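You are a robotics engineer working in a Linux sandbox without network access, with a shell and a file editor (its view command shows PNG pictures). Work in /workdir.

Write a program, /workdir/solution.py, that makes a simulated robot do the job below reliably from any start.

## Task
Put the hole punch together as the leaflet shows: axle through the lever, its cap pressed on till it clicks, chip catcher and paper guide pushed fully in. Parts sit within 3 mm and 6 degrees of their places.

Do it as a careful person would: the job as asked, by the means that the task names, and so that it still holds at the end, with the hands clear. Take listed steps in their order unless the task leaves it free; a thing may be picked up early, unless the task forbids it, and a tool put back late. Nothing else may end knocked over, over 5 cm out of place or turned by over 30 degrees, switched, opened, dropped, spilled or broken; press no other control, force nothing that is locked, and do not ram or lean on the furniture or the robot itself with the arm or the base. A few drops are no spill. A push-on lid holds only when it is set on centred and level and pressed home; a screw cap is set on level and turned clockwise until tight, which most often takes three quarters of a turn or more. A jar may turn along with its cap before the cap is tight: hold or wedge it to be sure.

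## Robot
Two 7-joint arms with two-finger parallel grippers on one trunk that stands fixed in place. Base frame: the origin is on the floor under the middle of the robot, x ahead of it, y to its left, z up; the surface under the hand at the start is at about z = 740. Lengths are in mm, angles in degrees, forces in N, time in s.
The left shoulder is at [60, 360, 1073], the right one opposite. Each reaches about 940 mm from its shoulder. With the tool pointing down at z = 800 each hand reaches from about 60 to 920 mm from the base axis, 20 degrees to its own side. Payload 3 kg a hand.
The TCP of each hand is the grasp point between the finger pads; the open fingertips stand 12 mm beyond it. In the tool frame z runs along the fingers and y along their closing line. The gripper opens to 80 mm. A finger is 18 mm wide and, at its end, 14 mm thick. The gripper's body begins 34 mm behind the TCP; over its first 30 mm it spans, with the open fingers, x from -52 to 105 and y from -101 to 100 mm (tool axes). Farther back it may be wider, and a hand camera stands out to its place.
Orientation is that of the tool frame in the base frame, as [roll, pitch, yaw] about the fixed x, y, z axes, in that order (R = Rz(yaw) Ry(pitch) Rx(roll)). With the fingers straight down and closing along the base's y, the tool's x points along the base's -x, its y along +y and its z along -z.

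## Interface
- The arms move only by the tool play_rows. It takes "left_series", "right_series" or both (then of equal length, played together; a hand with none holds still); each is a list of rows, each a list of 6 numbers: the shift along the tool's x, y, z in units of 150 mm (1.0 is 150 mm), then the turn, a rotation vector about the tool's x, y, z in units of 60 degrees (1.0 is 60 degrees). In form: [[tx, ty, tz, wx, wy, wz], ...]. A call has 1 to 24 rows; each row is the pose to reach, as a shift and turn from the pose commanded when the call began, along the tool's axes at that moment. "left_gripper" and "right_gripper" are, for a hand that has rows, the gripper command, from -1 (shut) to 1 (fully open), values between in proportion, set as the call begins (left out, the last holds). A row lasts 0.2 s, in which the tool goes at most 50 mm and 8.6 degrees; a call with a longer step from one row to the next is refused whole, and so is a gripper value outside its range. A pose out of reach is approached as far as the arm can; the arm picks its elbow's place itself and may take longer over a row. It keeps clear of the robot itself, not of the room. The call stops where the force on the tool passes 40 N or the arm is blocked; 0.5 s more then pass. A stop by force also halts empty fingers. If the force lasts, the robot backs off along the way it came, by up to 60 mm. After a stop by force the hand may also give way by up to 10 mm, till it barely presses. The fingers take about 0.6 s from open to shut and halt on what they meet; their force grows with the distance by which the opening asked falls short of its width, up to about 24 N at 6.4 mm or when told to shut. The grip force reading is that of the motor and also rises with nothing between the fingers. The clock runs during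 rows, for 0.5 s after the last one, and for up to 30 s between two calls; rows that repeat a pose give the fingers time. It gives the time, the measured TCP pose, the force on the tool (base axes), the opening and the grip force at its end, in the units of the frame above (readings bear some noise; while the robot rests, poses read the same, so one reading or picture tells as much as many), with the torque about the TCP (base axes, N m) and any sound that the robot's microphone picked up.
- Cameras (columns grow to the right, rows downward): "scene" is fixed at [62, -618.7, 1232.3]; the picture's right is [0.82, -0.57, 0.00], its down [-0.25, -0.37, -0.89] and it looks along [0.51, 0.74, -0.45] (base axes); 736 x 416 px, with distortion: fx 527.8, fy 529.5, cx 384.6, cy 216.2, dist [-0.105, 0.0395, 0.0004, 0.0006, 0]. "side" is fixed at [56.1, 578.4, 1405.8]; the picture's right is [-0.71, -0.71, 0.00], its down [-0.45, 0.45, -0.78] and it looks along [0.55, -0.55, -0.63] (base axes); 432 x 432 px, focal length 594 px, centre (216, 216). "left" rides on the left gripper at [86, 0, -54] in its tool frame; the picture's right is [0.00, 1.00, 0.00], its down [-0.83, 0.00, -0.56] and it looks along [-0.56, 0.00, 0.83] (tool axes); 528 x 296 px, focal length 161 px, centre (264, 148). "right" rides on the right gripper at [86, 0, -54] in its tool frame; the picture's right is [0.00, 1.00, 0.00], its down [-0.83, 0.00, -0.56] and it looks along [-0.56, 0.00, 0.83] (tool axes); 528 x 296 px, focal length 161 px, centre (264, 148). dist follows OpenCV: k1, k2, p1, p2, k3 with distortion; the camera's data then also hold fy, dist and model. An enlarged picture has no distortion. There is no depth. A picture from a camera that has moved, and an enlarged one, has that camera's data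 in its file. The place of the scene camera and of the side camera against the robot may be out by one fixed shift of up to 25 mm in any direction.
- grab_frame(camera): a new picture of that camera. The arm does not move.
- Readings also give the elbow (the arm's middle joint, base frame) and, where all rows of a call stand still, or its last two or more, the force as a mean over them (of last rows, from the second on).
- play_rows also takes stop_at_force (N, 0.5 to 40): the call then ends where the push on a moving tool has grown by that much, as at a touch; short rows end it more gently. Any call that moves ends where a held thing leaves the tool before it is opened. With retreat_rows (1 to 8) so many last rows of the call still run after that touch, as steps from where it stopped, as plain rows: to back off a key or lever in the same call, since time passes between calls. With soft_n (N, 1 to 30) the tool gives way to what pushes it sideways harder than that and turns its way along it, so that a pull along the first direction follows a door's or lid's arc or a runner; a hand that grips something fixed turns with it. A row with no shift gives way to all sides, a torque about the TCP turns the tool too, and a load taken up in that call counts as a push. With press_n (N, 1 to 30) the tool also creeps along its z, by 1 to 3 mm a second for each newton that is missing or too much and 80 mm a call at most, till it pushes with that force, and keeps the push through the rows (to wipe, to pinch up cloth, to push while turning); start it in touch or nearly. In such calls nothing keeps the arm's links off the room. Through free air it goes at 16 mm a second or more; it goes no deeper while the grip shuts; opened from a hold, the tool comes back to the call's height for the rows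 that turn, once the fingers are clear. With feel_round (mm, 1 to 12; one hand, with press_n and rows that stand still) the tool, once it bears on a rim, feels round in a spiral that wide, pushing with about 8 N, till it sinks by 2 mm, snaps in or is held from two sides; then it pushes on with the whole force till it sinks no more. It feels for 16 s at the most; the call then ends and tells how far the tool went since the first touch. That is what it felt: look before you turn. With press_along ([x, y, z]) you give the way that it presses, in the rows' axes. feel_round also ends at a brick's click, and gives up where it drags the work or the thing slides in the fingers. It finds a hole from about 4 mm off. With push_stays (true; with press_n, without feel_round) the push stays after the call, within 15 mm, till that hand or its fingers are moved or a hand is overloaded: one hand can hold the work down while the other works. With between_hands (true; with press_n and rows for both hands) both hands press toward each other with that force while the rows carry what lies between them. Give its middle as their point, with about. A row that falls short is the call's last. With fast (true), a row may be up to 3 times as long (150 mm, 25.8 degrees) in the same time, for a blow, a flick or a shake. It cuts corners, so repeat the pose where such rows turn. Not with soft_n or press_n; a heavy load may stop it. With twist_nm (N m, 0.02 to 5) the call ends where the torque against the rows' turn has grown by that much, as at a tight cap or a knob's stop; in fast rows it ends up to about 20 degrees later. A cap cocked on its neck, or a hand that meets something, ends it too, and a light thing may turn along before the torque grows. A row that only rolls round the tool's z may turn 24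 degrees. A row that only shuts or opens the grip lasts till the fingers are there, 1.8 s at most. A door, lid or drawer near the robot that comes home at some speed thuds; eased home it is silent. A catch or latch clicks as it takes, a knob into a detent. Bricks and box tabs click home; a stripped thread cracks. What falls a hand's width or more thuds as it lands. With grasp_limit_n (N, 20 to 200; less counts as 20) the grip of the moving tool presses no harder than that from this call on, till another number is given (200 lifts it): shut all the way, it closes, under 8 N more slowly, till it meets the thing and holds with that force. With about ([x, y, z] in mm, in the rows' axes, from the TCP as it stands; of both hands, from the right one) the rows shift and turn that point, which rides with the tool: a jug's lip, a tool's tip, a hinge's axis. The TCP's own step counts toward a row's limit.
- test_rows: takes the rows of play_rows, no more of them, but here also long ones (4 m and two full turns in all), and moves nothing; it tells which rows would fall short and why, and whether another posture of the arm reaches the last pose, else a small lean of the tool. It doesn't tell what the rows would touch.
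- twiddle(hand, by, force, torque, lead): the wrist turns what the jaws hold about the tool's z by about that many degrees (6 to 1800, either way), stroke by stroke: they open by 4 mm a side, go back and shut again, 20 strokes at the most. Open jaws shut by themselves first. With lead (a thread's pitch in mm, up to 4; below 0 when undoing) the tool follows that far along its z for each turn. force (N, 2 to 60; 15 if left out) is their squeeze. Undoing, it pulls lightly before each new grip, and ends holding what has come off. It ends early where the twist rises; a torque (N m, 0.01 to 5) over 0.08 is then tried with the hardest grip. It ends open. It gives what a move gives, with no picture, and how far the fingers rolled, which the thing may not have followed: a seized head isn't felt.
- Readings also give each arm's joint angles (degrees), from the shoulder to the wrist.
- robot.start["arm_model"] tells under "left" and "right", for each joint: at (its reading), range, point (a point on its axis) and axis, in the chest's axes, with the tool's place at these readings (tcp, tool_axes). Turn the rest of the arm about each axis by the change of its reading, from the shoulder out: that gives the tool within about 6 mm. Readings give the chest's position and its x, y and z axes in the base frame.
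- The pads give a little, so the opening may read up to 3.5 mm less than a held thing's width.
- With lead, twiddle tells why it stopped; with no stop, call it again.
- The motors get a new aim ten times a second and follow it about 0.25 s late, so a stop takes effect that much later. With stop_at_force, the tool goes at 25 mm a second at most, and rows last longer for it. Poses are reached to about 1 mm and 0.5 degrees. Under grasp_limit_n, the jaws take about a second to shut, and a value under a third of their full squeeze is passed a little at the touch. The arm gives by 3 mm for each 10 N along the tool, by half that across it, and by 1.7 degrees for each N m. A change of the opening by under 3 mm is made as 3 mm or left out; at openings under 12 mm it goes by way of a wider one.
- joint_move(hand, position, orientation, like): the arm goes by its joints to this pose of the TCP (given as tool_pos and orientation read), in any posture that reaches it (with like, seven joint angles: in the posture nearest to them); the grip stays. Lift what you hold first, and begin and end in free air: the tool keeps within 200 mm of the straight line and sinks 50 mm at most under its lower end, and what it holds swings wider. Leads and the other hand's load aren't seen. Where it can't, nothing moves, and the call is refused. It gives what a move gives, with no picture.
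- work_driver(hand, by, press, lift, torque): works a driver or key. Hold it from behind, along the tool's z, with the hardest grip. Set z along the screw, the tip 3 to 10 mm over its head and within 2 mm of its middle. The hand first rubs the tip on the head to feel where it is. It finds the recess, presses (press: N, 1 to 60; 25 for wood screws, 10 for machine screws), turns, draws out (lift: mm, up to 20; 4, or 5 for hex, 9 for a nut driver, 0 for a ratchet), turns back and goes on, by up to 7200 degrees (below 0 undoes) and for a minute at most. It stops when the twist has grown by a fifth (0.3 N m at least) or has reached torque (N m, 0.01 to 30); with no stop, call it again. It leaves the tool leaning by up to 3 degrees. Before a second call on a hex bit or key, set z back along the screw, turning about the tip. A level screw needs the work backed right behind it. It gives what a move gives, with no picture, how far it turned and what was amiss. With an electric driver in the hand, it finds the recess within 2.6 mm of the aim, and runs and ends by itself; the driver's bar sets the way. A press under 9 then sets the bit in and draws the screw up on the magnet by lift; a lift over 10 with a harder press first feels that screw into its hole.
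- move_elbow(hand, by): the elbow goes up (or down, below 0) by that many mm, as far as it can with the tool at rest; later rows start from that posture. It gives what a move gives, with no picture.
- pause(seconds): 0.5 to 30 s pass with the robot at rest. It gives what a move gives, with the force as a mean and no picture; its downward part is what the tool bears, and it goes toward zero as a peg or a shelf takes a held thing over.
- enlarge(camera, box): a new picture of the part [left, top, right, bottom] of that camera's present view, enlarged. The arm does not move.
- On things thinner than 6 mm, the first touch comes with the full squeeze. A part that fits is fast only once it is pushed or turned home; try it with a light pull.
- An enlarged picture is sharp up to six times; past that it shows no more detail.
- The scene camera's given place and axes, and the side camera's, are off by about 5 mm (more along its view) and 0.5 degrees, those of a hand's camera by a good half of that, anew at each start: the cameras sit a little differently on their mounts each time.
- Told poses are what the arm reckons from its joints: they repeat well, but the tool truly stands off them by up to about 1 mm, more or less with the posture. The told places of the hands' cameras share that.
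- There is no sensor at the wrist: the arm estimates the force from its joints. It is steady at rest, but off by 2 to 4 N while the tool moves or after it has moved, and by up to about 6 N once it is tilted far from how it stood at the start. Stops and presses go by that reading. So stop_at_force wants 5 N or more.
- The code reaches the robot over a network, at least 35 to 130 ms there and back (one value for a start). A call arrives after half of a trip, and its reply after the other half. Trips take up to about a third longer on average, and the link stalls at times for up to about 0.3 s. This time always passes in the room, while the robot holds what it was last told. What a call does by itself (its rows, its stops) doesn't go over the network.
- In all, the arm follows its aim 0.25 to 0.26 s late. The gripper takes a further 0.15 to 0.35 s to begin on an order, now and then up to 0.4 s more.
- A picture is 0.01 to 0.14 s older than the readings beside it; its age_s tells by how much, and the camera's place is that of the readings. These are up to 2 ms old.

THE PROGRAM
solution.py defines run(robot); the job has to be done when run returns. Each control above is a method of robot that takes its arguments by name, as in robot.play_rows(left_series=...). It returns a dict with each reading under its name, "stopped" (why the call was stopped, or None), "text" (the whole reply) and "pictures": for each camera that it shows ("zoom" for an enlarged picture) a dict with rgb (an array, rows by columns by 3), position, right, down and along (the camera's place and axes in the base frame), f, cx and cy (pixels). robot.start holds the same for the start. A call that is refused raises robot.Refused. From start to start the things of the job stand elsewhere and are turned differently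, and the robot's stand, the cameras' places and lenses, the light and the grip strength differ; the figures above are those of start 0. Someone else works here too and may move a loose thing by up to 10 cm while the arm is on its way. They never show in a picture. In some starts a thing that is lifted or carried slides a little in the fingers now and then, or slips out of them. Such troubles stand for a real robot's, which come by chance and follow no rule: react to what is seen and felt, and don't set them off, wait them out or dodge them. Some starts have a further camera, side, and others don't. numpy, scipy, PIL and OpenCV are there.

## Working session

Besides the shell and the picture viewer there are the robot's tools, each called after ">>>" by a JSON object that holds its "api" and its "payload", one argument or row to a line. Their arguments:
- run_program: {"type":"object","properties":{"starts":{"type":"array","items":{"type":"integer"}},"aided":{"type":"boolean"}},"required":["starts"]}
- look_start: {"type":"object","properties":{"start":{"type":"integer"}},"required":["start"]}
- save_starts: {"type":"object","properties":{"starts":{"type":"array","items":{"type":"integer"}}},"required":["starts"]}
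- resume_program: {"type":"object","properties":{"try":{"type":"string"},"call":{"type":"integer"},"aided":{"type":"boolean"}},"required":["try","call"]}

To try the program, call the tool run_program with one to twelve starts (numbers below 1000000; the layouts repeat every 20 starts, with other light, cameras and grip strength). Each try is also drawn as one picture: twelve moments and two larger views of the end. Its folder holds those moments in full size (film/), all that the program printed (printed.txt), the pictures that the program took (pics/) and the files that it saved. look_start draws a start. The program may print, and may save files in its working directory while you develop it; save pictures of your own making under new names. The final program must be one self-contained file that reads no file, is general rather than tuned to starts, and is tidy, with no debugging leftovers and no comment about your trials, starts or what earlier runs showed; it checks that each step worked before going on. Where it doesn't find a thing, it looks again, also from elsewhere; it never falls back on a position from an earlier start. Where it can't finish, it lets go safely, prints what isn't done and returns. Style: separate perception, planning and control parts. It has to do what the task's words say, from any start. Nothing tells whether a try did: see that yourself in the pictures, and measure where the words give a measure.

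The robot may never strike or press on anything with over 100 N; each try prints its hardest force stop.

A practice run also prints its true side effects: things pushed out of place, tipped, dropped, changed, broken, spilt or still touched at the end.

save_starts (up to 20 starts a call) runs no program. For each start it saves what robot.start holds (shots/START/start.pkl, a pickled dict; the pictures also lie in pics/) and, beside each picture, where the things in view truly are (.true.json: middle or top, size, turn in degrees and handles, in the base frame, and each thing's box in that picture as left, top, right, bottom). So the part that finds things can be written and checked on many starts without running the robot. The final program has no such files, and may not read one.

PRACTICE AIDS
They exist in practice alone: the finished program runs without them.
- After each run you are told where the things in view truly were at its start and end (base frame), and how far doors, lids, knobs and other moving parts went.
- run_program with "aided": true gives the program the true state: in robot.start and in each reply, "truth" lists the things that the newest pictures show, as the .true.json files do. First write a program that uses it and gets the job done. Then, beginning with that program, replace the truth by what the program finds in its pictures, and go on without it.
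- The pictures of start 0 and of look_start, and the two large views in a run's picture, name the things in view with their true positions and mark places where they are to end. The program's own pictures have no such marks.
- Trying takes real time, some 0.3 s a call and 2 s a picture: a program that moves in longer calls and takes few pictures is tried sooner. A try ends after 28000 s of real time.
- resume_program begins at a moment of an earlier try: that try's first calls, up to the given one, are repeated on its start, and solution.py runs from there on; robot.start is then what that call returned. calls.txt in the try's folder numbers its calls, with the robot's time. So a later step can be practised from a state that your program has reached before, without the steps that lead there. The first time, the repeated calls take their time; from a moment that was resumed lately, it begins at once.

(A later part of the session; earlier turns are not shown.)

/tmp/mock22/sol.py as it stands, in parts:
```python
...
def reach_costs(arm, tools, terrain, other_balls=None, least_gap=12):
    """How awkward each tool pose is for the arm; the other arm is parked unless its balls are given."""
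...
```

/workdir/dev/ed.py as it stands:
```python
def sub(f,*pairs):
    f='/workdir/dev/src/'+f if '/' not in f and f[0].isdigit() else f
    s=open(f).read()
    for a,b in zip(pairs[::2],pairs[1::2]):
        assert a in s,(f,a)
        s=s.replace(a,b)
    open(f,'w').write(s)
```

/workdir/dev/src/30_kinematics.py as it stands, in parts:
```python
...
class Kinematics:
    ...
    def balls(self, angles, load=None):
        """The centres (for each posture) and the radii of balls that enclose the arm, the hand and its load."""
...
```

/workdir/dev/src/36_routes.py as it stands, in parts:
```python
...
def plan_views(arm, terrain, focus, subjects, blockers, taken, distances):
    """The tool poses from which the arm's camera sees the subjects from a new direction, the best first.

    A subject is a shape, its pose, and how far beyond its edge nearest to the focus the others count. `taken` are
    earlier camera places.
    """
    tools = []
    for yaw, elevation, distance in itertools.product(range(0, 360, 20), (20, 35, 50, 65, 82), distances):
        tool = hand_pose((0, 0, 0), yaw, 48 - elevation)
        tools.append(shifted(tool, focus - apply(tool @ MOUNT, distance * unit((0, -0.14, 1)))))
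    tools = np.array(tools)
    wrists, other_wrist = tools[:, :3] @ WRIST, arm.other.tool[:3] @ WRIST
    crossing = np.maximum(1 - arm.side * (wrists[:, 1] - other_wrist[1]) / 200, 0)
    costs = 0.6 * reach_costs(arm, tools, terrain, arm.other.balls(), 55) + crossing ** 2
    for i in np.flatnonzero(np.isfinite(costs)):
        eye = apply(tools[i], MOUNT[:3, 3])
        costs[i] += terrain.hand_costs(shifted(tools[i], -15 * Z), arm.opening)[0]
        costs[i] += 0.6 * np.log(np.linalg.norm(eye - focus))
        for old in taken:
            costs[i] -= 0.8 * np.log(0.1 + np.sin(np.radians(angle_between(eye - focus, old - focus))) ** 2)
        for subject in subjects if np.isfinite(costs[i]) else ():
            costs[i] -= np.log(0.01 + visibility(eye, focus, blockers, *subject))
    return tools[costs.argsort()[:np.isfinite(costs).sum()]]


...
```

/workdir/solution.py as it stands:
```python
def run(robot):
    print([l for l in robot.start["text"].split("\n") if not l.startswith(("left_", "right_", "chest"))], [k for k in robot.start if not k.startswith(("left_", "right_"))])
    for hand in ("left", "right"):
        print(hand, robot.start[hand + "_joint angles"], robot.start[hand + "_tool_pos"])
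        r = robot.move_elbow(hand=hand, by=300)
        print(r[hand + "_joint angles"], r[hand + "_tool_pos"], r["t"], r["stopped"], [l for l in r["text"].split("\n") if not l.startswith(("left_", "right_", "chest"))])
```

```bash
cd /workdir/dev; cat src/00_geometry.py src/12_parts.py; cat dbg.py mk.py rs.py build.py ld.py
```

```text
"""Assembles a two-hole punch with two arms.

The file has five parts: geometry, shapes, perception, planning and control, followed by the job's steps.
Lengths are in mm and angles in degrees; a pose is a 4 x 4 matrix.
"""
import contextlib
import copy
import functools
import itertools

import cv2
import numpy as np
from scipy.spatial.transform import Rotation

# ======================================================================================================================
# Geometry
# ======================================================================================================================

X, Y, Z = np.eye(3)


def unit(v):
    v = np.asarray(v, float)
    return v / np.maximum(np.linalg.norm(v, axis=-1, keepdims=True), 1e-12)


def pose(position=(0, 0, 0), rotation=None):
    result = np.eye(4)
    result[:3, 3] = position
    if rotation is not None:
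        result[:3, :3] = rotation
    return result


def turn(axis, degrees):
    """The pose that turns about an axis through the origin."""
    return pose(rotation=Rotation.from_rotvec(unit(axis) * degrees, degrees=True).as_matrix())


def nudge(six):
    """The pose given by a shift and a rotation vector."""
    return pose(six[:3], Rotation.from_rotvec(np.array(six[3:], float), degrees=True).as_matrix())


def rotation_vector(rotation):
    return Rotation.from_matrix(rotation).as_rotvec(degrees=True)


def as_six(transform):
    return np.r_[transform[:3, 3], rotation_vector(transform[:3, :3])]


def inverse(transform):
    rotation = transform[:3, :3].T
    return pose(-rotation @ transform[:3, 3], rotation)


def apply(transform, points):
    return np.asarray(points, float) @ transform[:3, :3].T + transform[:3, 3]


def shifted(transform, shift):
    """The pose moved along the base's axes."""
    return pose(shift) @ transform


def gap(a, b):
    """Distance and angle between two poses."""
    six = as_six(inverse(a) @ b)
    return np.linalg.norm(six[:3]), np.linalg.norm(six[3:])


def angle_between(a, b):
    return np.degrees(np.arccos(np.clip(unit(a) @ unit(b), -1, 1)))


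def across(axis):
    """Two unit vectors that make a right-handed frame with the axis."""
    first = unit(np.cross(Z if abs(unit(axis)[2]) < 0.9 else Y, axis))
    return first, np.cross(unit(axis), first)


def along(position, axis):
    """A pose whose z is the given axis."""
    return pose(position, np.column_stack([*across(axis), unit(axis)]))


def hand_pose(position, yaw=0.0, tilt=0.0):
    """A tool pose: straight down, tilted away from the camera's side, then turned about the vertical."""
    return pose(position) @ turn(Z, yaw) @ turn(Y, 180 - tilt)


def lean_and_yaw(tool):
    """Splits a tool's rotation into a lean from straight down (a rotation vector) and a turn about the vertical."""
    lean = unit(np.cross(-Z, tool[:3, 2])) * angle_between(-Z, tool[:3, 2])
    forward = -nudge(np.r_[0, 0, 0, -lean])[:3, :3] @ tool[:3, 0]
    return lean, np.degrees(np.arctan2(forward[1], forward[0]))


def between(start, end, step=40.0, degrees=7.5):
    """Poses along the straight way from start (left out) to end."""
    six = as_six(inverse(start) @ end)
    count = max(1, int(np.ceil(max(np.linalg.norm(six[:3]) / step, np.linalg.norm(six[3:]) / degrees))))
    return [start @ nudge(six * i / count) for i in range(1, count + 1)]


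# The frame's origin is under its middle, with x toward its back. A loose part's x runs from its leading tip to the end
# by which it is held, and its z is up.

def section(x, half_width, bottom, top, lean=0.0):
    return [(x + lean, -half_width, bottom), (x + lean, half_width, bottom), (x, half_width, top), (x, -half_width, top)]


def frame_shape():
    shape = Shape(3.0)
    shape.box((-75, 75), (-61, 61), (0, 21.1))
    shape.box((40, 75), (-55, 55), (21.1, 67))
    shape.box((40, 43.2), (-55, 55), (67, 70.8))
    shape.box((71, 75), (-55, 55), (67, 73.6))
    for side in (-1, 1):
        shape.box((40, 75), (side * 55, side * 61), (21.1, 94))
        shape.box((2.9, 40), (side * 28.1, side * 52.1), (25, 44.6))
        shape.circle((57, side * 55, 79.1), Y, 4.6)
        shape.circle((57, side * 61, 79.1), Y, 4.6)
        shape.circle((15, side * 40, 44.6), Z, 3.1)
        shape.circle((15, side * 40, 48), Z, 9)
        shape.circle((15, side * 40, 48), Z, 11.25)
    shape.outline([(-0.7, -61, 4), (30.7, -61, 4), (30.7, -61, 15.8), (-0.7, -61, 15.8)])
    shape.outline([(-50.3, 61, 4), (-36.5, 61, 4), (-36.5, 61, 15.7), (-50.3, 61, 15.7)])
    return shape.finish()


def headed_rod_shape(radius, length, head_radius, head_length, spacing):
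    shape = Shape(spacing, shiny=True)
    shape.round((0, 0, 0), (2.7, 0, 0), 1.3, radius, rims=(True, False))
    shape.round((2.7, 0, 0), (length - head_length, 0, 0), radius, rims=(False, True))
    shape.round((length - head_length, 0, 0), (length, 0, 0), head_radius)
    return shape.finish()


def spring_shape():
    shape = Shape(1.2, detail=2.2, trust=0.05)
    shape.round((1, 0, 0), (19, 0, 0), 6.85)
    for x, end in ((1, 0), (19, 20)):
        shape.round((x, 0, 0), (end, 0, 0), 6.7, 5.8, edges=False)
        shape.circle((end, 0, 0), X, 4.8)
    for x in np.linspace(3, 17, 7):
        shape.stripe((x, 0, 0), X, 6.85)
    return shape.finish()


def cap_shape():
    shape = Shape(1.2)
    shape.round((0, 0, 0), (16.8, 0, 0), 8.9, rims=(True, False))
    shape.round((16.8, 0, 0), (17.8, 0, 0), 8.9, 7.8, rims=(False, True))
    shape.circle((0, 0, 0), X, 4.6)
    return shape.finish()


def lever_shape():
    shape = Shape(3.0)
    shape.box((-12.9, 12.9), (-53.9, 53.9), (-12, 11.6))
    shape.box((12.9, 52.1), (-53.9, 53.9), (-3.8, 11.6))
    shape.loft(section(52.1, 17, 0, 10), section(100.8, 17, 13.3, 22.2, 2.5))
    shape.loft(section(100.8, 18.3, 14.5, 22.4, 2.5), section(137, 18.3, 24, 31.8, 2.5))
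    for side in (-1, 1):
        shape.circle((0, side * 53.9, 0), Y, 4.5)
    return shape.finish()


def catcher_shape():
    shape = Shape(2.5)
    shape.loft(section(0, 12.5, 2, 9), section(4, 15.3, 0, 11))
    shape.box((4, 5.5), (-15.3, 15.3), (0, 11))
    shape.box((5.5, 112.2), (-13.3, 13.3), (0, 2))
    shape.box((112.2, 115.2), (-15.3, 15.3), (0, 11))
    for side in (-1, 1):
        shape.box((5.5, 112.2), (side * 13.3, side * 15.3), (0, 11))
    shape.box((115.2, 131), (-15, 15), (-0.5, 25.7))
    return shape.finish()


def guide_shape():
    shape = Shape(2.5)
    shape.loft(section(0, 4.2, 2, 9), section(4.7, 6.55, 0, 10.8))
    shape.box((4.7, 131), (-6.55, 6.55), (0, 10.8))
    shape.box((131, 143.8), (-10.7, 10.7), (-0.5, 27.6))
    return shape.finish()


def bushings_shape(shape):
    for y in (-19.3, -66.5):
        shape.round((-100, y, 0), (-100, y, 20), 9, edges=False)
    return shape


def board_shape():
    """The kit's board with its pegs, bushings and rests."""
    shape = bushings_shape(Shape(6.0))
    shape.box((-130, 130), (-290, 290), (-BOARD_THICKNESS, 0))
    for y in (28.5, 76):
        shape.round((-100, y, 0), (-100, y, 7.5), 3, edges=False)
    shape.box((34, 101), (176.5, 186.5), (0, 7.5), edges=False)
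    for y in (-129, -209):
        shape.box((96, 113), (y - 7, y + 7), (0, 14.3), edges=False)
    shape.box((-33.5, -6.5), (-261.3, -247.6), (0, 5), edges=False)
    for x in (-33.5, -10.5):
        shape.box((x, x + 4), (-261.3, -247.6), (5, 8), edges=False)
    return shape.finish()


def leaflet_shape():
    """The leaning card, with its origin at the middle of its foot."""
    shape = Shape(12.0)
    shape.loft(section(0, 211, 0, 262, 0) + np.outer((0, 0, 151, 151), X), section(190, 211, 0, 262), edges=False)
    shape.outline(shape.rings[0][0] + 4 * Z)
    return shape.finish()


def patch_shape():
    """A piece of the ground, for planning views of it."""
    shape = Shape(8.0)
    for radius in (12, 28):
        shape.circle((0, 0, 3), Z, radius)
    return shape.finish()


@functools.cache
def fingers_shape(opening):
    shape = Shape()
    for side in (-1, 1):
        shape.box((-9, 9), side * (opening / 2 + np.array([0, 14])), (-7, 12), edges=False)
        shape.box((-11, 11), side * (opening / 2 + np.array([5, 27])), (-34, -7), edges=False)
    return shape.finish()


def palm_shape():
    """The gripper's body and the wrist, in the tool's frame."""
    shape = Shape()
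    shape.box((-20, 20), (-102, 102), (-60, -34), edges=False)
    shape.box((-20, 28), (-102, 102), (-110, -60), edges=False)
    shape.box((-52, -20), (-18, 18), (-86, -47), edges=False)
    shape.round((0, 0, -110), (0, 0, -265), 46, 60, edges=False)
    return shape.finish()


def camera_shape():
    shape = Shape()
    shape.box((76, 110), (-12, 12), (-82, -48), edges=False)
    shape.box((28, 90), (-8, 8), (-100, -74), edges=False)
    return shape.finish()


BOARD_THICKNESS = 8.0

SHAPES = {
    "board": board_shape(),
    "bushings": bushings_shape(Shape()).finish(),
    "leaflet": leaflet_shape(),
    "patch": patch_shape(),
    "palm": palm_shape(),
    "camera": camera_shape(),
    "frame": frame_shape(),
    "spring": spring_shape(),
    "pin": headed_rod_shape(2.95, 48, 7.85, 9.8, 1.5),
    "lever": lever_shape(),
    "axle": headed_rod_shape(4.0, 147.3, 8.95, 14.3, 2.0),
    "cap": cap_shape(),
    "catcher": catcher_shape(),
    "guide": guide_shape(),
}


# ---- development tracing
import time, pickle, traceback, os
np.set_printoptions(precision=2, suppress=True, linewidth=200)
_T0 = time.time(); _N = [0]; _LOG = []
_F = open('trace.txt', 'w')
def _say(*a): print('[%d|%.0f]' % (_N[0], time.time() - _T0), *a, flush=True, file=_F)
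def _desc(T):
    l, y = lean_and_yaw(T); z = T[:3, 2]
    return '%s lean%.0f@%.0f yaw%.0f' % (np.round(T[:3, 3]).astype(int), np.linalg.norm(l), np.degrees(np.arctan2(z[1], z[0])), y)
def _wrap(cls, name, after=None, before=None):
    f = getattr(cls, name) if cls else globals()[name]
    def g(*a, **k):
        b = before(*a, **k) if before else None
        r = f(*a, **k)
        if after: after(r, b, *a, **k)
        return r
    if cls: setattr(cls, name, g)
    else: globals()[name] = g
def _draw(views, bodies, name):
    ims = []
    for v in views:
        im = np.clip(v.rgb[:, :, ::-1] * min(2.0, 120 / v.rgb.mean()), 0, 255).astype(np.uint8).copy()
        for b in bodies:
            s = Sighting(v, b.shape, b.carrier(v) @ b.pose, 0.3)
            for p, o, w in zip(s.pixels, s.offsets, s.strengths):
                cv2.circle(im, (int(p[0] * 8), int(p[1] * 8)), 7, (0, 255, 0) if abs(o) < 1.3 and w > 0.1 else (255, 0, 255), -1, cv2.LINE_AA, 3)
        ims.append(cv2.resize(im, (528, 296))[::-1, ::-1])
    cols = min(3, len(ims)); ims += [0 * ims[0]] * (-len(ims) % cols)
    cv2.imwrite('d%03d_%s.jpg' % (_N[0], name), np.vstack([np.hstack(ims[i:i + cols]) for i in range(0, len(ims), cols)]), [1, 90])
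_KIND = {id(s): k for k, s in SHAPES.items()}
def _pack(v):
    return dict(rgb=np.clip(v.rgb, 0, 255).astype(np.uint8), f=v.focal, cx=v.centre[0] + .5, cy=v.centre[1] + .5, camera=v.camera, tools=v.tools, station=id(v.station),
                blockers=[(_KIND.get(id(s)) or 2 * np.abs(s.corners[:, 1]).min(), p) for s, p in v.blockers])
_KEEP = []
def _keep(kind, views, **k):
    _KEEP.extend(v.station for v in views)
    pickle.dump(dict(views=[_pack(v) for v in views], **k), open('v%03d_%s.pkl' % (_N[0], kind), 'wb'))
def _scene(sc): return (sc.frame, sc.board, sc.leaflet, sc.clutter, [(t.kind, t.pose, t.seat is not None) for t in sc.things])
def _gap(arm):
    a, r = arm.kinematics.balls(arm.angles); b, q = arm.other.kinematics.balls(arm.other.angles)
    return round((np.linalg.norm(a[0][:, None] - b[0], axis=2) - r[:, None] - q).min())
def _post(arm): return 'q%s d%s gap %s' % (np.round(arm.angles).astype(int), np.round(arm.angles - arm.kinematics.postures(arm.tool[None])[0][0]).astype(int)[[2, 4, 6]], _gap(arm))
def _call(r, b, arm, control, **k):
    _N[0] += 1
    snd = [l for l in arm.reply['text'].split('\n') if 'heard' in l.lower() or 'short' in l.lower() or 'reach' in l.lower()]
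    r = r and r[:18]
    if r or snd or 'stop_at_force' in k and k['stop_at_force'] > 10 :
        _say('  call', arm.hand, {a: v for a, v in k.items() if 'series' not in a}, 'stopped:', r, snd, arm.tool[:3, 3], 'F', arm.force, 'Fo', arm.other.force, 'w', arm.opening)
    odd = [l for l in arm.reply['text'].split('\n') if l and not l.startswith(('stops so far', 'left_', 'right_', 't:', 'chest', 'left joints', 'right joints')) and l not in snd]
    if odd and not r: _say('   text', str(odd)[:200])
    if any('reach' in l for l in snd): _say('   angles', arm.angles, arm.other.angles, 'gap', _gap(arm))
_wrap(Arm, 'call', _call)
def _count(*a, **k): _N[0] += 1
_wrap(Arm, 'enlargement', _count); _wrap(Arm, 'wide_view', _count)
_wrap(Arm, 'calibrate', lambda r, b, a: _say('mount', a.hand, as_six(inverse(MOUNT) @ a.mount)))
_wrap(Arm, 'reach', lambda r, b, a, t, *x, **k: max(gap(a.tool, t)) > 0.6 and _say('  reach left', as_six(inverse(t) @ a.tool), 'F', a.force))
_wrap(Arm, 'jaws', lambda r, b, a, o: o == 0 and _say('  shut', a.hand, a.opening, a.reply[a.hand + '_finger_force']))
_wrap(Cell, 'survey', lambda r, b, c: _say('survey', as_six(c.scene.frame), ' '.join('%s%s %.2f' % (t.kind, np.round(t.middle).astype(int), t.share) for t in c.scene.things if t.seat is None)))
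_LAST = {}
_wrap(None, 'refine', lambda r, b, v, bodies, *a, **k: _LAST.update(views=r, bodies=bodies, raw=v))
def _inspect(r, b, c, t):
    _say('inspect', t.kind, r, t.middle, 'axis', t.pose[:3, 0], 'share %.2f' % t.share)
    _draw(_LAST['raw'], [Body(t.shape, t.pose, None)], 'inspect_' + t.kind); _keep('inspect', _LAST['raw'], part=t.kind, before=b, after=t.pose, scene=_scene(c.scene))
_wrap(Cell, 'inspect', _inspect, lambda c, t: t.pose)
def _plan(p, b, sc, arms, t, seats):
    pickle.dump((_scene(sc), t.kind, t.pose), open('p%03d_plan.pkl' % _N[0], 'wb'))
    _say('plan', t.kind, p and '%s %.1f %s -> %s g%s %s' % (p.arm.hand, p.cost, _desc(p.origin @ p.grasp), _desc(p.goal @ p.grasp), p.grasp[:3, 3], 'short %.0f' % p.short if p.seat else 'STAGING'))
_wrap(None, 'plan_transfer', _plan)
def _share(r, b, body, views):
    k = _KIND[id(body.shape)]
    _say('  share', k, '%.2f' % r, as_six(body.pose) if not body.hand else 'in hand %s' % np.r_[body.pose[:3, 3], body.pose[:3, 0]])
    if k != 'frame': _draw(views, _LAST['bodies'], k)
_wrap(Body, 'share', _share)
def _premeasure(c, arm, views, again=False):
    _keep('measure', views, last=_pack(c.last_sight), frame=c.frame.pose, load=arm.load.pose, part=_KIND[id(arm.load.shape)], hand=arm.hand, trusted=id(arm.station), scene=_scene(c.scene))
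    return c.frame.pose, arm.load.pose
_wrap(Assembly, 'measure', lambda r, b, c, arm, views, **k: _say('measure dframe', as_six(inverse(b[0]) @ c.frame.pose), 'dload', as_six(arm.load.pose @ inverse(b[1])), 'part', (inverse(c.frame.pose) @ arm.tool @ arm.load.pose)[:3, [3, 0]].T.ravel()), _premeasure)
_wrap(Cell, 'two_views', lambda r, b, c, *a: _LAST.update(two=r))
_examine0 = Assembly.examine
def _examine(c, t, *a):
    seat, sc, p = t.seat, _scene(c.scene), t.pose
    try: _examine0(c, t, *a)
    finally:
        _say('examine', t.kind, 'short %.1f share %.2f' % (t.short, t.share), as_six(inverse(c.frame.pose @ seat.pose) @ t.pose))
        _keep('examine', _LAST['two'], part=t.kind, before=p, after=t.pose, frame=c.frame.pose, scene=sc, seat=seat.pose)
Assembly.examine = _examine
def _searched(r, b, c, spot, kind):
    _say('search_at', spot, [(t.middle, round(t.share, 2), round(t.evidence)) for t in c.scene.loose(kind)])
_wrap(Cell, 'search_at', _searched)
SETBACKS = 4
_wrap(Cell, 'face', lambda r, b, c, arm, *a, **k: _say('  face', arm.hand, _desc(arm.tool), _post(arm)))
_wrap(Assembly, 'touch', lambda r, b, c, arm, *a, **k: _say('  touch', arm.hand, _desc(arm.tool), arm.force, _post(arm)))
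_wrap(Body, 'has_slid', lambda r, b, *a: _say('  slid', r))
Cell.follow = staticmethod((lambda f: lambda arm, poses, **k: (f(arm, poses, **k), max(gap(arm.tool, poses[-1])) > 2.5 and _say('  MISS', arm.hand, as_six(inverse(poses[-1]) @ arm.tool), arm.force, _post(arm)))[0])(Cell.follow))
_wrap(Assembly, 'line_up', lambda r, b, c: r or _say('  NOT IN'))
_wrap(Arm, 'raise_elbow', lambda r, b, arm: b is not arm.angles and _say('  elbow', arm.hand, b.round(), _post(arm)), lambda arm: arm.angles)
_wrap(Arm, 'straighten', None, lambda arm: _say('  straighten', arm.hand, _post(arm)))
_wrap(None, 'plan_route', lambda r, b, arm, te, t, *a: r is None and _say('  NOROUTE', arm.hand, _desc(arm.tool), '->', _desc(t), _post(arm)))
_wrap(None, 'add_parts', None, lambda sc, kind, tops, *a: (a or kind == 'lever') and _keep('search' if a else 'survey', [t.view for t in tops], part=kind, scene=_scene(sc), level=tops[0].level, low=tops[0].points[0, 0]))
_wrap(Setback, '__init__', lambda r, b, e, *a: _say('SETBACK', *a))
def _checkpoint(r, b, c, t):
    pickle.dump(dict(scene=_scene(c.scene), mounts=[a.mount for a in c.arms], start=_LAST['start']), open('c%03d_%s.pkl' % (_N[0], t.kind), 'wb'))
_wrap(Assembly, 'secure', _checkpoint)
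def _restore(r, b, c, robot):
    _LAST['start'] = {k: robot.start[k] for k in ('arm_model', 'chest position', 'chest axes')}
    if '_CHECK' in globals():
        sc = c.scene; sc.frame, sc.board, sc.leaflet, sc.clutter, th = _CHECK['scene']
        for k, p, s in th:
            x = Thing(k, p); sc.things.append(x)
            if s: x.seat = min(SEATS[k], key=lambda q: np.linalg.norm((sc.frame @ q.pose)[:3, 3] - p[:3, 3]))
        for a, m in zip(c.arms, _CHECK['mounts']): a.mount = m
        _N[0] = _CHECK['call']
        if _CHECK.get('quick'):
            w = c.work
            def work():
                c.work = w
                for _ in range(3 * len(c.missing())):
                    if c.missing(): c.fit(c.missing()[0])
                c.clear_hands()
            c.work = work
_wrap(Assembly, '__init__', _restore)
_run = run
def run(robot):
    _say('cwd', os.getcwd(), robot.start['left_tool_pos'])
    if '_setup' in globals(): _setup(robot)
    if '_CHECK' in globals(): robot.start.update(_CHECK['start'])
    try: _run(robot)
    except Exception: _say(traceback.format_exc()[-900:])
# python3 mk.py 'START:code' ...  -> builds the debug solution with per-start setup code
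import sys,pickle,build
L=['def _setup(robot):','    global STEPS, SETBACKS','    p = np.array(robot.start["left_tool_pos"])']
for a in sys.argv[1:]:
    s,code=a.split(':',1)
    p=pickle.load(open(f'../shots/{s}/start.pkl','rb'))['left_tool_pos']
    L.append(f'    if np.abs(p - {list(p)}).max() < 1.5: {code}')
open('/tmp/setup.py','w').write('\n'.join(L)+'\n')
open('../solution.py','w').write(build.text(['dbg.py','/tmp/setup.py']))
# python3 rs.py RUN CHECKPOINT [code] -> debug solution that resumes from a checkpoint; prints the call to resume at
import sys,pickle,build,glob,base64,zlib
run=glob.glob('/workdir/runs/'+sys.argv[1])[0]
f=glob.glob(run+'/c'+sys.argv[2]+'*.pkl')[0];c=pickle.load(open(f,'rb'));n=int(sys.argv[2])
calls=[l.split() for l in open(run+'/calls.txt')]
c['call']=max(int(l[0]) for l in calls if l[0].isdigit() and int(l[0])<=n and l[3] in('play_rows','joint_move'));c['quick']=True
open('/tmp/setup.py','w').write('import base64,zlib\n_CHECK=pickle.loads(zlib.decompress(base64.b64decode(%r)))\n'%base64.b64encode(zlib.compress(pickle.dumps(c)))+'\n'.join(sys.argv[3:])+'\n')
open('../solution.py','w').write(build.text(['dbg.py','/tmp/setup.py']));print('resume',run.split('/')[-1],'at',c['call'])
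import sys,glob,os
D=os.path.dirname(os.path.abspath(__file__))
def text(extra=(),skip=()):
    t=''.join(open(f).read() for f in sorted(glob.glob(D+'/src/*.py')) if not any(k in f for k in skip))
    return t+''.join('\n'+open(f).read() for f in extra)
if __name__=='__main__':
    open(D+'/../solution.py','w').write(text(sys.argv[1:]))
from lib import *
def mkscene(t):
    sc=Scene();sc.frame,sc.board,sc.leaflet,sc.clutter,th=t
    for k,p,s in th:
        x=Thing(k,p);sc.things.append(x)
        if s: x.seat=min(SEATS[k],key=lambda q:np.linalg.norm((sc.frame@q.pose)[:3,3]-p[:3,3]))
    return sc
def mkviews(vs):
    return [View(v,v['camera'],v['tools'],v['station'],[(SHAPES[k] if isinstance(k,str) else fingers_shape(round(k)),p) for k,p in v['blockers']]) for v in vs]
def rl(run,name):
    f=sorted(glob.glob('/workdir/runs/'+run+'*/'+name+'*.pkl'))[-1];return pickle.load(open(f,'rb'))
def show(views,bodies,name='/tmp/m.png',cols=3):
    ims=[]
    for v in views:
        im=np.clip(v.rgb[:,:,::-1]*min(2.0,120/v.rgb.mean()),0,255).astype(np.uint8).copy()
        for b in bodies:
            s=Sighting(v,b.shape,b.carrier(v)@b.pose,0.3)
            for p,o,w in zip(s.pixels,s.offsets,s.strengths):
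                cv2.circle(im,(int(p[0]*8),int(p[1]*8)),7,(0,255,0) if abs(o)<1.3 and w>0.1 else (255,0,255),-1,cv2.LINE_AA,3)
        ims.append(cv2.resize(im,(528,296))[::-1,::-1])
    return ims
def sheet(ims,cols=3,name='/tmp/m.png'):
    ims=list(ims)+[0*ims[0]]*(-len(ims)%cols)
    cv2.imwrite(name,np.vstack([np.hstack(ims[i:i+cols]) for i in range(0,len(ims),cols)]))
def pic(run,n):
    f=glob.glob('/workdir/runs/%s*/pics/%03d_*.png'%(run,n))[0];c=json.load(open(f[:-4]+'.json'));c['rgb']=cv2.imread(f)[:,:,::-1].copy();return c
def told(c): return pose(c['position'],Rotation.from_matrix(np.column_stack([c['right'],c['down'],c['along']])).as_matrix())
```

```bash
cd /workdir/dev; export OMP_NUM_THREADS=1 OPENBLAS_NUM_THREADS=1; cat ed.py; cat mock.py | head -80
python3 - <<'E'
from ed import sub
sub('36_routes.py',"""    costs = 0.6 * reach_costs(arm, tools, terrain, arm.other.balls(), 55) + crossing ** 2
""","""    for least_gap in (55, 35, 15):
        costs = 0.6 * reach_costs(arm, tools, terrain, arm.other.balls(), least_gap) + crossing ** 2
        if np.isfinite(costs).sum() >= 8:
            break
""")
E
(timeout 500 python3 mock.py 35 > /tmp/m35.txt 2>&1 &) ; timeout 500 python3 mock.py 23 2>&1 | tail -30; sleep 5; tail -30 /tmp/m35.txt
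```

```text
def sub(f,*pairs):
    f='/workdir/dev/src/'+f if '/' not in f and f[0].isdigit() else f
    s=open(f).read()
    for a,b in zip(pairs[::2],pairs[1::2]):
        assert a in s,(f,a)
        s=s.replace(a,b)
    open(f,'w').write(s)
# dry run of control flow with an ideal robot and no perception: python3 mock.py SCENE [failat..]
import sys,os,build,pickle
D='/tmp/mock'+sys.argv[1];os.makedirs(D,exist_ok=True)
S=int(sys.argv[1]);FAIL=list(map(int,sys.argv[2:]))
SC=pickle.load(open(f'scene{S}.pkl','rb'));ST=pickle.load(open(f'../shots/{S%20}/start.pkl','rb'))
src=build.text(['dbg.py']);os.chdir(D);open(D+'/sol.py','w').write(src);exec(compile(src,D+'/sol.py','exec'))
_draw=lambda *a:None;_keep=lambda *a,**k:None
class R:
    class Refused(Exception): pass
    def __init__(s):
        s.start=ST;s.st=dict(ST);s.k={h:Kinematics(ST,h) for h in('left','right')};s.n=0
    def T(s,h): return pose(s.st[h+'_tool_pos'],Rotation.from_euler('xyz',s.st[h+'_orientation'],degrees=True).as_matrix())
    def set(s,h,T):
        a,ok=s.k[h].solve(T[None],np.array(s.st[h+'_joint angles']),12)
        s.st[h+'_joint angles']=a[0];s.st[h+'_tool_pos']=T[:3,3];s.st[h+'_orientation']=Rotation.from_matrix(T[:3,:3]).as_euler('xyz',degrees=True)
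    def play_rows(s,**k):
        s.n+=1
        for h in('left','right'):
            if h+'_series' in k:
                T=s.T(h);rows=np.array(k[h+'_series'])*np.repeat([150,60],3);P=[T]+[T@nudge(r) for r in rows]
                for a,b in zip(P,P[1:]):
                    d,g=gap(a,b)
                    if d>50 or g>8.6: raise s.Refused('step %.1f %.1f'%(d,g))
                for p in P[1::3]+P[-1:]: s.set(h,p)
                if h+'_gripper' in k: s.st[h+'_gripper_width']=(k[h+'_gripper']+1)*40 or W[0]
        return dict(s.st,stopped='mock' if s.n in FAIL else None,text='')
    def move_elbow(s,**k): return dict(s.st,stopped=None,text='')
    def joint_move(s,hand,like,**k): s.st[hand+'_joint angles']=like;return dict(s.st,stopped=None,text='')
    def enlarge(s,camera,box):
        z=528/(box[2]-box[0]);return dict(pictures=dict(zoom=dict(rgb=np.random.randint(90,110,(296,528,3)),f=161*z,cx=(264-box[0])*z,cy=(148-box[1])*z)))
W=[0]
def survey(c):
    sc=c.scene
    if sc.board is None:
        sc.frame,sc.board,sc.leaflet,sc.clutter,th=SC;sc.things=[Thing(*t) for t in th]
        for a in c.arms: c.follow(a,between(a.tool,hand_pose(sc.board[:3,3]+(-20,a.side*170,380),0,-21)))
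Cell.survey=survey
def recognise(scene,thing,views): thing.share=.5;_LAST.update(raw=views);return thing
Body.search=lambda *a:0
Body.choose=lambda b,v,p,bl,w:setattr(b,'pose',p[np.argmax(w)])
Body.share=lambda *a:.5
right_way_round=lambda v,p,e:p
Body.has_slid=lambda *a:False
def refine(v,*a): _LAST.update(raw=v);return v
_pick=Assembly.pick
def pick(c,t,p):
    W[0]=p.width-1;_pick(c,t,p);W[0]=0
Assembly.pick=pick
run(R())
print(''.join(l[:170].rstrip()+'\n' for l in open('trace.txt') if not any(k in l for k in('face','inspect','measure','shut','examine','  call','left_','right_','chest'))))
[0|0] cwd /tmp/mock23 [620.2, 147.3, 1103.7]
[9|6] plan spring left 0.6 [592  73 766] lean11@144 yaw-36 -> [745  25 810] lean11@-18 yaw162 g[18.  0.  0.] short 0
[45|15] plan spring left 3.6 [552  14 756] lean22@0 yaw0 -> [736 -58 808] lean68@18 yaw-162 g[16.  0.  9.] short 0
[83|25] plan pin right 7.1 [ 553 -265  762] lean4@134 yaw-46 -> [509  16 762] lean3@-90 yaw90 g[47.1  0.  13. ] STAGING
[102|29] plan pin right 2.7 [538 148 756] lean26@10 yaw10 -> [738  30 819] lean68@-36 yaw144 g[45.1  0.   8. ] short 0
[145|35] plan pin right 2.0 [509  19 756] lean48@-90 yaw90 -> [738 -53 823] lean34@-18 yaw-18 g[49.1  0.   7. ] short 0
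[186|41] plan lever right 1.7 [698 152 763] lean11@50 yaw52 -> [671 -15 852] lean0@-0 yaw-0 g[115.22   0.    25.3 ] short 0
[229|46] plan axle right 1.3 [ 804 -265  773] lean11@89 yaw89 -> [786 -91 834] lean11@90 yaw90 g[148.2   0.    7. ] short 0
[262|48]   touch left [787  60 833] lean30@-90 yaw-90 [0. 0. 0.] q[  7  59  17  69  21  47 -89] d[ 4 -4  2] gap 195
[277|59] plan cap right 0.6 [ 678 -269  768] lean11@180 yaw-0 -> [509 -85 755] lean11@-135 yaw45 g[8.4 0.  6. ] STAGING
[294|61] plan cap left 0.9 [511 -83 754] lean0@-135 yaw-135 -> [787  59 832] lean0@-90 yaw-90 g[12.4  0.   5. ] short 0
[320|64]   touch right [ 786 -105  833] lean30@90 yaw90 [0. 0. 0.] q[  3  56  16  74  22  47 -93] d[ 4 -4  2] gap 91
[335|66]   touch right [ 786 -103  835] lean20@90 yaw-90 [0. 0. 0.] q[12 55  7 72 18 50 94] d[0 0 0] gap 505
[338|67]   touch left [787  82 833] lean30@-90 yaw-90 [0. 0. 0.] q[  5  57  16  72  21  47 -91] d[ 4 -4  2] gap 71
[354|70] plan catcher right 1.3 [ 770 -401  754] lean2@-179 yaw154 -> [ 744 -129  768] lean0@90 yaw90 g[123.   0.  16.] short 45
[386|72]   touch left [736  61 764] lean50@-90 yaw90 [0. 0. 0.] q[-4 62 27 82 44 39 63] d[  9 -10   4] gap 152
[402|75]   touch left [736  61 764] lean50@-90 yaw90 [0. 0. 0.] q[-3 62 26 82 45 39 63] d[  9 -10   4] gap 528
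[405|75]   touch right [ 744 -152  774] lean20@90 yaw90 [0. 0. 0.] q[  3  52  13  88  15  38 -91] d[ 5 -6  3] gap 144
[422|80] plan guide left 0.8 [576 312 762] lean0@153 yaw68 -> [ 505 -141  762] lean0@-45 yaw-45 g[137.4   0.   22. ] STAGING
[442|82] plan guide left 0.7 [ 507 -143  759] lean15@135 yaw135 -> [686  95 770] lean15@-90 yaw-90 g[139.4   0.   18. ] short 0
[475|85]   touch right [684 -91 766] lean40@90 yaw-90 [0. 0. 0.] q[-3 51 24 99 43 31 65] d[  9 -10   5] gap 167

[0|0] cwd /tmp/mock35 [443.6, 297.1, 1040.2]
[9|6] plan spring right 0.6 [541 245 766] lean11@36 yaw36 -> [646  95 811] lean11@18 yaw18 g[18.  0.  0.] short 0
[45|14] plan spring left 0.8 [608 272 768] lean0@180 yaw180 -> [646 175 813] lean0@0 yaw-0 g[20.  0.  0.] short 0
[81|20] plan pin left 2.3 [ 618 -190  756] lean15@-93 yaw-93 -> [639  90 819] lean68@36 yaw-144 g[45.1  0.   8. ] short 0
[118|26] plan pin left 4.1 [642 236 765] lean41@-69 yaw111 -> [638 180 817] lean56@-36 yaw-36 g[43.1  0.   9. ] short 0
[160|31] plan lever left 0.6 [648 380 764] lean12@176 yaw-178 -> [621 135 843] lean0@-0 yaw-0 g[67.12  0.   15.98] short 0
[206|36] plan axle right 1.2 [ 705 -114  768] lean0@-90 yaw90 -> [688  61 829] lean0@90 yaw90 g[146.2   0.    2. ] short 0
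[240|38]   touch left [688 211 830] lean40@-90 yaw-90 [0. 0. 0.] q[ -10   39   18  106   44   43 -121] d[ 5 -4  2] gap 191
[254|41] plan cap left 0.9 [ 575 -120  764] lean1@-1 yaw-1 -> [688 209 829] lean0@-90 yaw-90 g[12.4  0.   2. ] short 0
[281|43]   touch right [688  45 833] lean30@90 yaw90 [0. 0. 0.] q[ 13  50  21  89  21  32 -82] d[ 5 -6  3] gap 91
[295|46]   touch right [688  47 835] lean20@90 yaw90 [0. 0. 0.] q[ 19  49  15  85  11  38 -71] d[ 4 -5  3] gap 367
[298|46]   touch left [688 230 835] lean20@-90 yaw-90 [0. 0. 0.] q[  -2   35   12  108   22   37 -100] d[ 4 -4  2] gap 109
[314|50] plan catcher right 1.2 [484 -30 768] lean27@149 yaw-32 -> [646  38 771] lean30@90 yaw-90 g[129.   0.  19.] short 22
[344|52]   touch left [637 211 764] lean50@-90 yaw90 [0. 0. 0.] q[-13  44  18 111  60  45  40] d[ 7 -5  2] gap 144
[361|54]   touch left [637 211 764] lean50@-90 yaw90 [0. 0. 0.] q[-13  44  18 111  60  45  40] d[ 7 -5  2] gap 604
[364|55]   touch right [646  21 775] lean20@90 yaw90 [0. 0. 0.] q[ 16  49  17  97  11  26 -73] d[ 5 -8  5] gap 121
[381|58] plan guide left 1.6 [417 280 759] lean34@55 yaw-122 -> [587 245 770] lean30@-90 yaw90 g[139.4   0.   18. ] short 0
[413|60]   touch right [586  59 764] lean50@90 yaw-90 [0. 0. 0.] q[ -3  57  42 105  59  15  52] d[ 16 -18   7] gap 155
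```

```bash
cd /workdir/dev; python3 mk.py; cp -r src src_bak5
```

```text
(no output)
```

>>> {"api": "run_program", "payload": {
  "starts": [0,1,4,10]
}}

```text
start 0: the program ran to its end; ended at 759 s after 404 calls; force stops 0; side effects: none; picture: runs/021_start0/film.png
truly, at the start (base frame, mm): return spring middle [458.0, 116.0, 750.0], turned 160.0 degrees; punch pin middle [652.0, 136.0, 754.0], turned 15.0 degrees; return spring middle [654.0, -55.0, 758.0], turned 86.0 degrees; punch pin middle [536.0, -151.0, 754.0], turned 166.0 degrees; punch lever middle [660.0, 237.0, 771.0], turned -180.0 degrees; lever axle middle [704.0, -141.0, 766.0], turned -180.0 degrees; chip catcher middle [424.0, -195.0, 758.0], turned -166.0 degrees; paper guide middle [475.0, 296.0, 763.0], turned 10.0 degrees; axle cap middle [579.0, -219.0, 761.0], turned 146.0 degrees; punch frame middle [630.0, 35.0, 795.0], turned -90.0 degrees; punch kit board middle [600.0, 35.0, 754.0], turned -90.0 degrees; hole punch leaflet middle [889.0, 4.0, 873.0], turned -87.0 degrees; teal t-shirt middle [562.0, 477.0, 784.0], its own corners (two of the hem, then the upper outer ends) [[570.0, 383.0, 743.0], [544.0, 487.0, 742.0], [691.0, 397.0, 752.0], [503.0, 408.0, 741.0]], the middle of its top edge [594.0, 587.0, 744.0], 12% lying open
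truly, at the end (base frame, mm): return spring middle [646.0, -5.0, 803.0], turned 142.0 degrees; punch pin middle [645.0, -5.0, 798.0], turned 104.0 degrees; return spring middle [645.0, 75.0, 803.0], turned 20.0 degrees; punch pin middle [645.0, 75.0, 798.0], turned 60.0 degrees; punch lever middle [625.0, 39.0, 826.0], turned -92.0 degrees; lever axle middle [705.0, -141.0, 766.0], turned -180.0 degrees; chip catcher middle [424.0, -195.0, 758.0], turned -166.0 degrees; paper guide middle [475.0, 296.0, 763.0], turned 10.0 degrees; axle cap middle [579.0, -219.0, 761.0], turned 146.0 degrees; teal t-shirt middle [562.0, 477.0, 784.0], its own corners (two of the hem, then the upper outer ends) [[570.0, 383.0, 743.0], [544.0, 487.0, 742.0], [691.0, 397.0, 752.0], [503.0, 408.0, 741.0]], the middle of its top edge [594.0, 587.0, 744.0], 12% lying open
Setback: the lever is not on its seat.
Setback: the frame is not to be seen.
Setback: the frame is not to be seen.
Setback: the frame is not to be seen.
Not done: lever, axle, cap, catcher, guide

start 1: the program ran to its end; ended at 839 s after 401 calls; force stops 0; side effects: none; picture: runs/021_start1/film.png
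truly, at the start (base frame, mm): return spring middle [583.0, 86.0, 758.0], turned 28.0 degrees; punch pin middle [737.0, 137.0, 754.0], turned -91.0 degrees; return spring middle [539.0, 73.0, 758.0], turned 50.0 degrees; punch pin middle [701.0, -182.0, 754.0], turned 180.0 degrees; punch lever middle [710.0, 237.0, 771.0], turned -180.0 degrees; lever axle middle [754.0, -141.0, 766.0], turned -180.0 degrees; chip catcher middle [612.0, -163.0, 761.0], turned -7.0 degrees; paper guide middle [540.0, 327.0, 762.0], turned -152.0 degrees; axle cap middle [629.0, -219.0, 761.0], turned 146.0 degrees; punch kit board middle [650.0, 35.0, 754.0], turned -90.0 degrees; punch frame middle [680.0, 35.0, 795.0], turned -90.0 degrees; teal t-shirt middle [612.0, 477.0, 784.0], its own corners (two of the hem, then the upper outer ends) [[620.0, 383.0, 743.0], [594.0, 487.0, 742.0], [741.0, 397.0, 752.0], [553.0, 408.0, 741.0]], the middle of its top edge [644.0, 587.0, 744.0], 12% lying open
truly, at the end (base frame, mm): return spring middle [694.0, -4.0, 803.0], turned -133.0 degrees; punch pin middle [737.0, 137.0, 754.0], turned -91.0 degrees; return spring middle [696.0, 75.0, 803.0], turned -131.0 degrees; punch pin middle [701.0, -182.0, 754.0], turned 180.0 degrees; punch lever middle [710.0, 237.0, 771.0], turned -180.0 degrees; lever axle middle [754.0, -141.0, 766.0], turned -180.0 degrees; chip catcher middle [612.0, -163.0, 761.0], turned -7.0 degrees; paper guide middle [540.0, 327.0, 762.0], turned -152.0 degrees; axle cap middle [629.0, -219.0, 761.0], turned 146.0 degrees; teal t-shirt middle [612.0, 477.0, 784.0], its own corners (two of the hem, then the upper outer ends) [[620.0, 383.0, 743.0], [594.0, 487.0, 742.0], [741.0, 397.0, 752.0], [553.0,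 408.0, 741.0]], the middle of its top edge [644.0, 587.0, 744.0], 12% lying open
Setback: the pin cannot be gripped.
Setback: the pin cannot be gripped.
Setback: no pin is to be found.
Setback: the pin cannot be gripped.
Not done: pin, pin, lever, axle, cap, catcher, guide

start 4: the program ran to its end; ended at 910 s after 436 calls; force stops 0; side effects: none; picture: runs/021_start4/film.png
truly, at the start (base frame, mm): return spring middle [529.0, -30.0, 758.0], turned -38.0 degrees; punch pin middle [713.0, -98.0, 754.0], turned -105.0 degrees; return spring middle [690.0, 87.0, 758.0], turned -172.0 degrees; punch pin middle [623.0, -315.0, 750.0], turned 3.0 degrees; punch lever middle [710.0, 187.0, 771.0], turned -180.0 degrees; lever axle middle [754.0, -191.0, 766.0], turned -180.0 degrees; chip catcher middle [503.0, -265.0, 757.0], turned 87.0 degrees; paper guide middle [504.0, 187.0, 761.0], turned -4.0 degrees; axle cap middle [629.0, -269.0, 761.0], turned 146.0 degrees; teal t-shirt middle [612.0, 427.0, 784.0], its own corners (two of the hem, then the upper outer ends) [[620.0, 333.0, 743.0], [594.0, 437.0, 742.0], [741.0, 347.0, 752.0], [553.0, 358.0, 741.0]], the middle of its top edge [644.0, 537.0, 744.0], 12% lying open; punch frame middle [680.0, -15.0, 795.0], turned -90.0 degrees; punch kit board middle [650.0, -15.0, 754.0], turned -90.0 degrees; hole punch leaflet middle [940.0, 60.0, 873.0], turned -89.0 degrees
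truly, at the end (base frame, mm): return spring middle [696.0, -54.0, 803.0], turned -5.0 degrees; punch pin middle [713.0, -98.0, 754.0], turned -105.0 degrees; return spring middle [696.0, 25.0, 804.0], turned -101.0 degrees; punch pin middle [463.0, 75.0, 764.0], turned -142.0 degrees; punch lever middle [637.0, 183.0, 771.0], turned -169.0 degrees; lever axle middle [754.0, -191.0, 766.0], turned -180.0 degrees; chip catcher middle [503.0, -265.0, 757.0], turned 88.0 degrees; paper guide middle [504.0, 187.0, 761.0], turned -4.0 degrees; axle cap middle [629.0, -269.0, 761.0], turned 146.0 degrees; teal t-shirt middle [612.0, 427.0, 784.0], its own corners (two of the hem, then the upper outer ends) [[620.0, 333.0, 743.0], [594.0, 437.0, 742.0], [741.0, 347.0, 752.0], [553.0, 358.0, 741.0]], the middle of its top edge [644.0, 537.0, 744.0], 12% lying open
Setback: the pin cannot be gripped.
Setback: the spring is not on its seat.
Setback: the part is not in the hand as it should be.
Setback: the spring is not on its seat.
Not done: spring, pin, lever, axle, cap, catcher, guide

start 10: the program ran to its end; ended at 675 s after 331 calls; force stops 0; side effects: none; picture: runs/021_start10/film.png
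truly, at the start (base frame, mm): return spring middle [721.0, 71.0, 758.0], turned 11.0 degrees; punch pin middle [771.0, -297.0, 754.0], turned -100.0 degrees; return spring middle [646.0, 142.0, 758.0], turned -81.0 degrees; punch pin middle [684.0, -144.0, 754.0], turned 57.0 degrees; punch lever middle [760.0, 186.0, 771.0], turned -180.0 degrees; lever axle middle [804.0, -192.0, 766.0], turned -180.0 degrees; chip catcher middle [447.0, -43.0, 753.0], turned -89.0 degrees; paper guide middle [607.0, 228.0, 762.0], turned 144.0 degrees; axle cap middle [679.0, -269.0, 761.0], turned 146.0 degrees; punch frame middle [730.0, -15.0, 795.0], turned -90.0 degrees; punch kit board middle [700.0, -15.0, 754.0], turned -90.0 degrees; teal t-shirt middle [662.0, 427.0, 784.0], its own corners (two of the hem, then the upper outer ends) [[670.0, 333.0, 743.0], [644.0, 437.0, 742.0], [791.0, 346.0, 752.0], [603.0, 358.0, 741.0]], the middle of its top edge [694.0, 537.0, 744.0], 12% lying open; hole punch leaflet middle [970.0, -29.0, 873.0], turned -89.0 degrees
truly, at the end (base frame, mm): return spring middle [741.0, 28.0, 803.0], turned -38.0 degrees; punch pin middle [741.0, 28.0, 799.0], turned 60.0 degrees; return spring middle [751.0, -51.0, 805.0], turned -88.0 degrees; punch pin middle [755.0, -51.0, 812.0], turned 85.0 degrees; punch lever middle [760.0, 186.0, 771.0], turned -180.0 degrees; lever axle middle [804.0, -191.0, 766.0], turned -180.0 degrees; chip catcher middle [447.0, -43.0, 753.0], turned -89.0 degrees; paper guide middle [607.0, 228.0, 762.0], turned 144.0 degrees; axle cap middle [678.0, -269.0, 761.0], turned 146.0 degrees; teal t-shirt middle [662.0, 427.0, 784.0], its own corners (two of the hem, then the upper outer ends) [[670.0,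 333.0, 743.0], [644.0, 437.0, 742.0], [791.0, 346.0, 752.0], [603.0, 358.0, 741.0]], the middle of its top edge [694.0, 537.0, 744.0], 12% lying open
Setback: the arm does not get there.
Setback: the arm does not get there.
Setback: the pin is not on its seat.
Setback: the spring is not on its seat.
Not done: spring, pin, lever, axle, cap, catcher, guide
```

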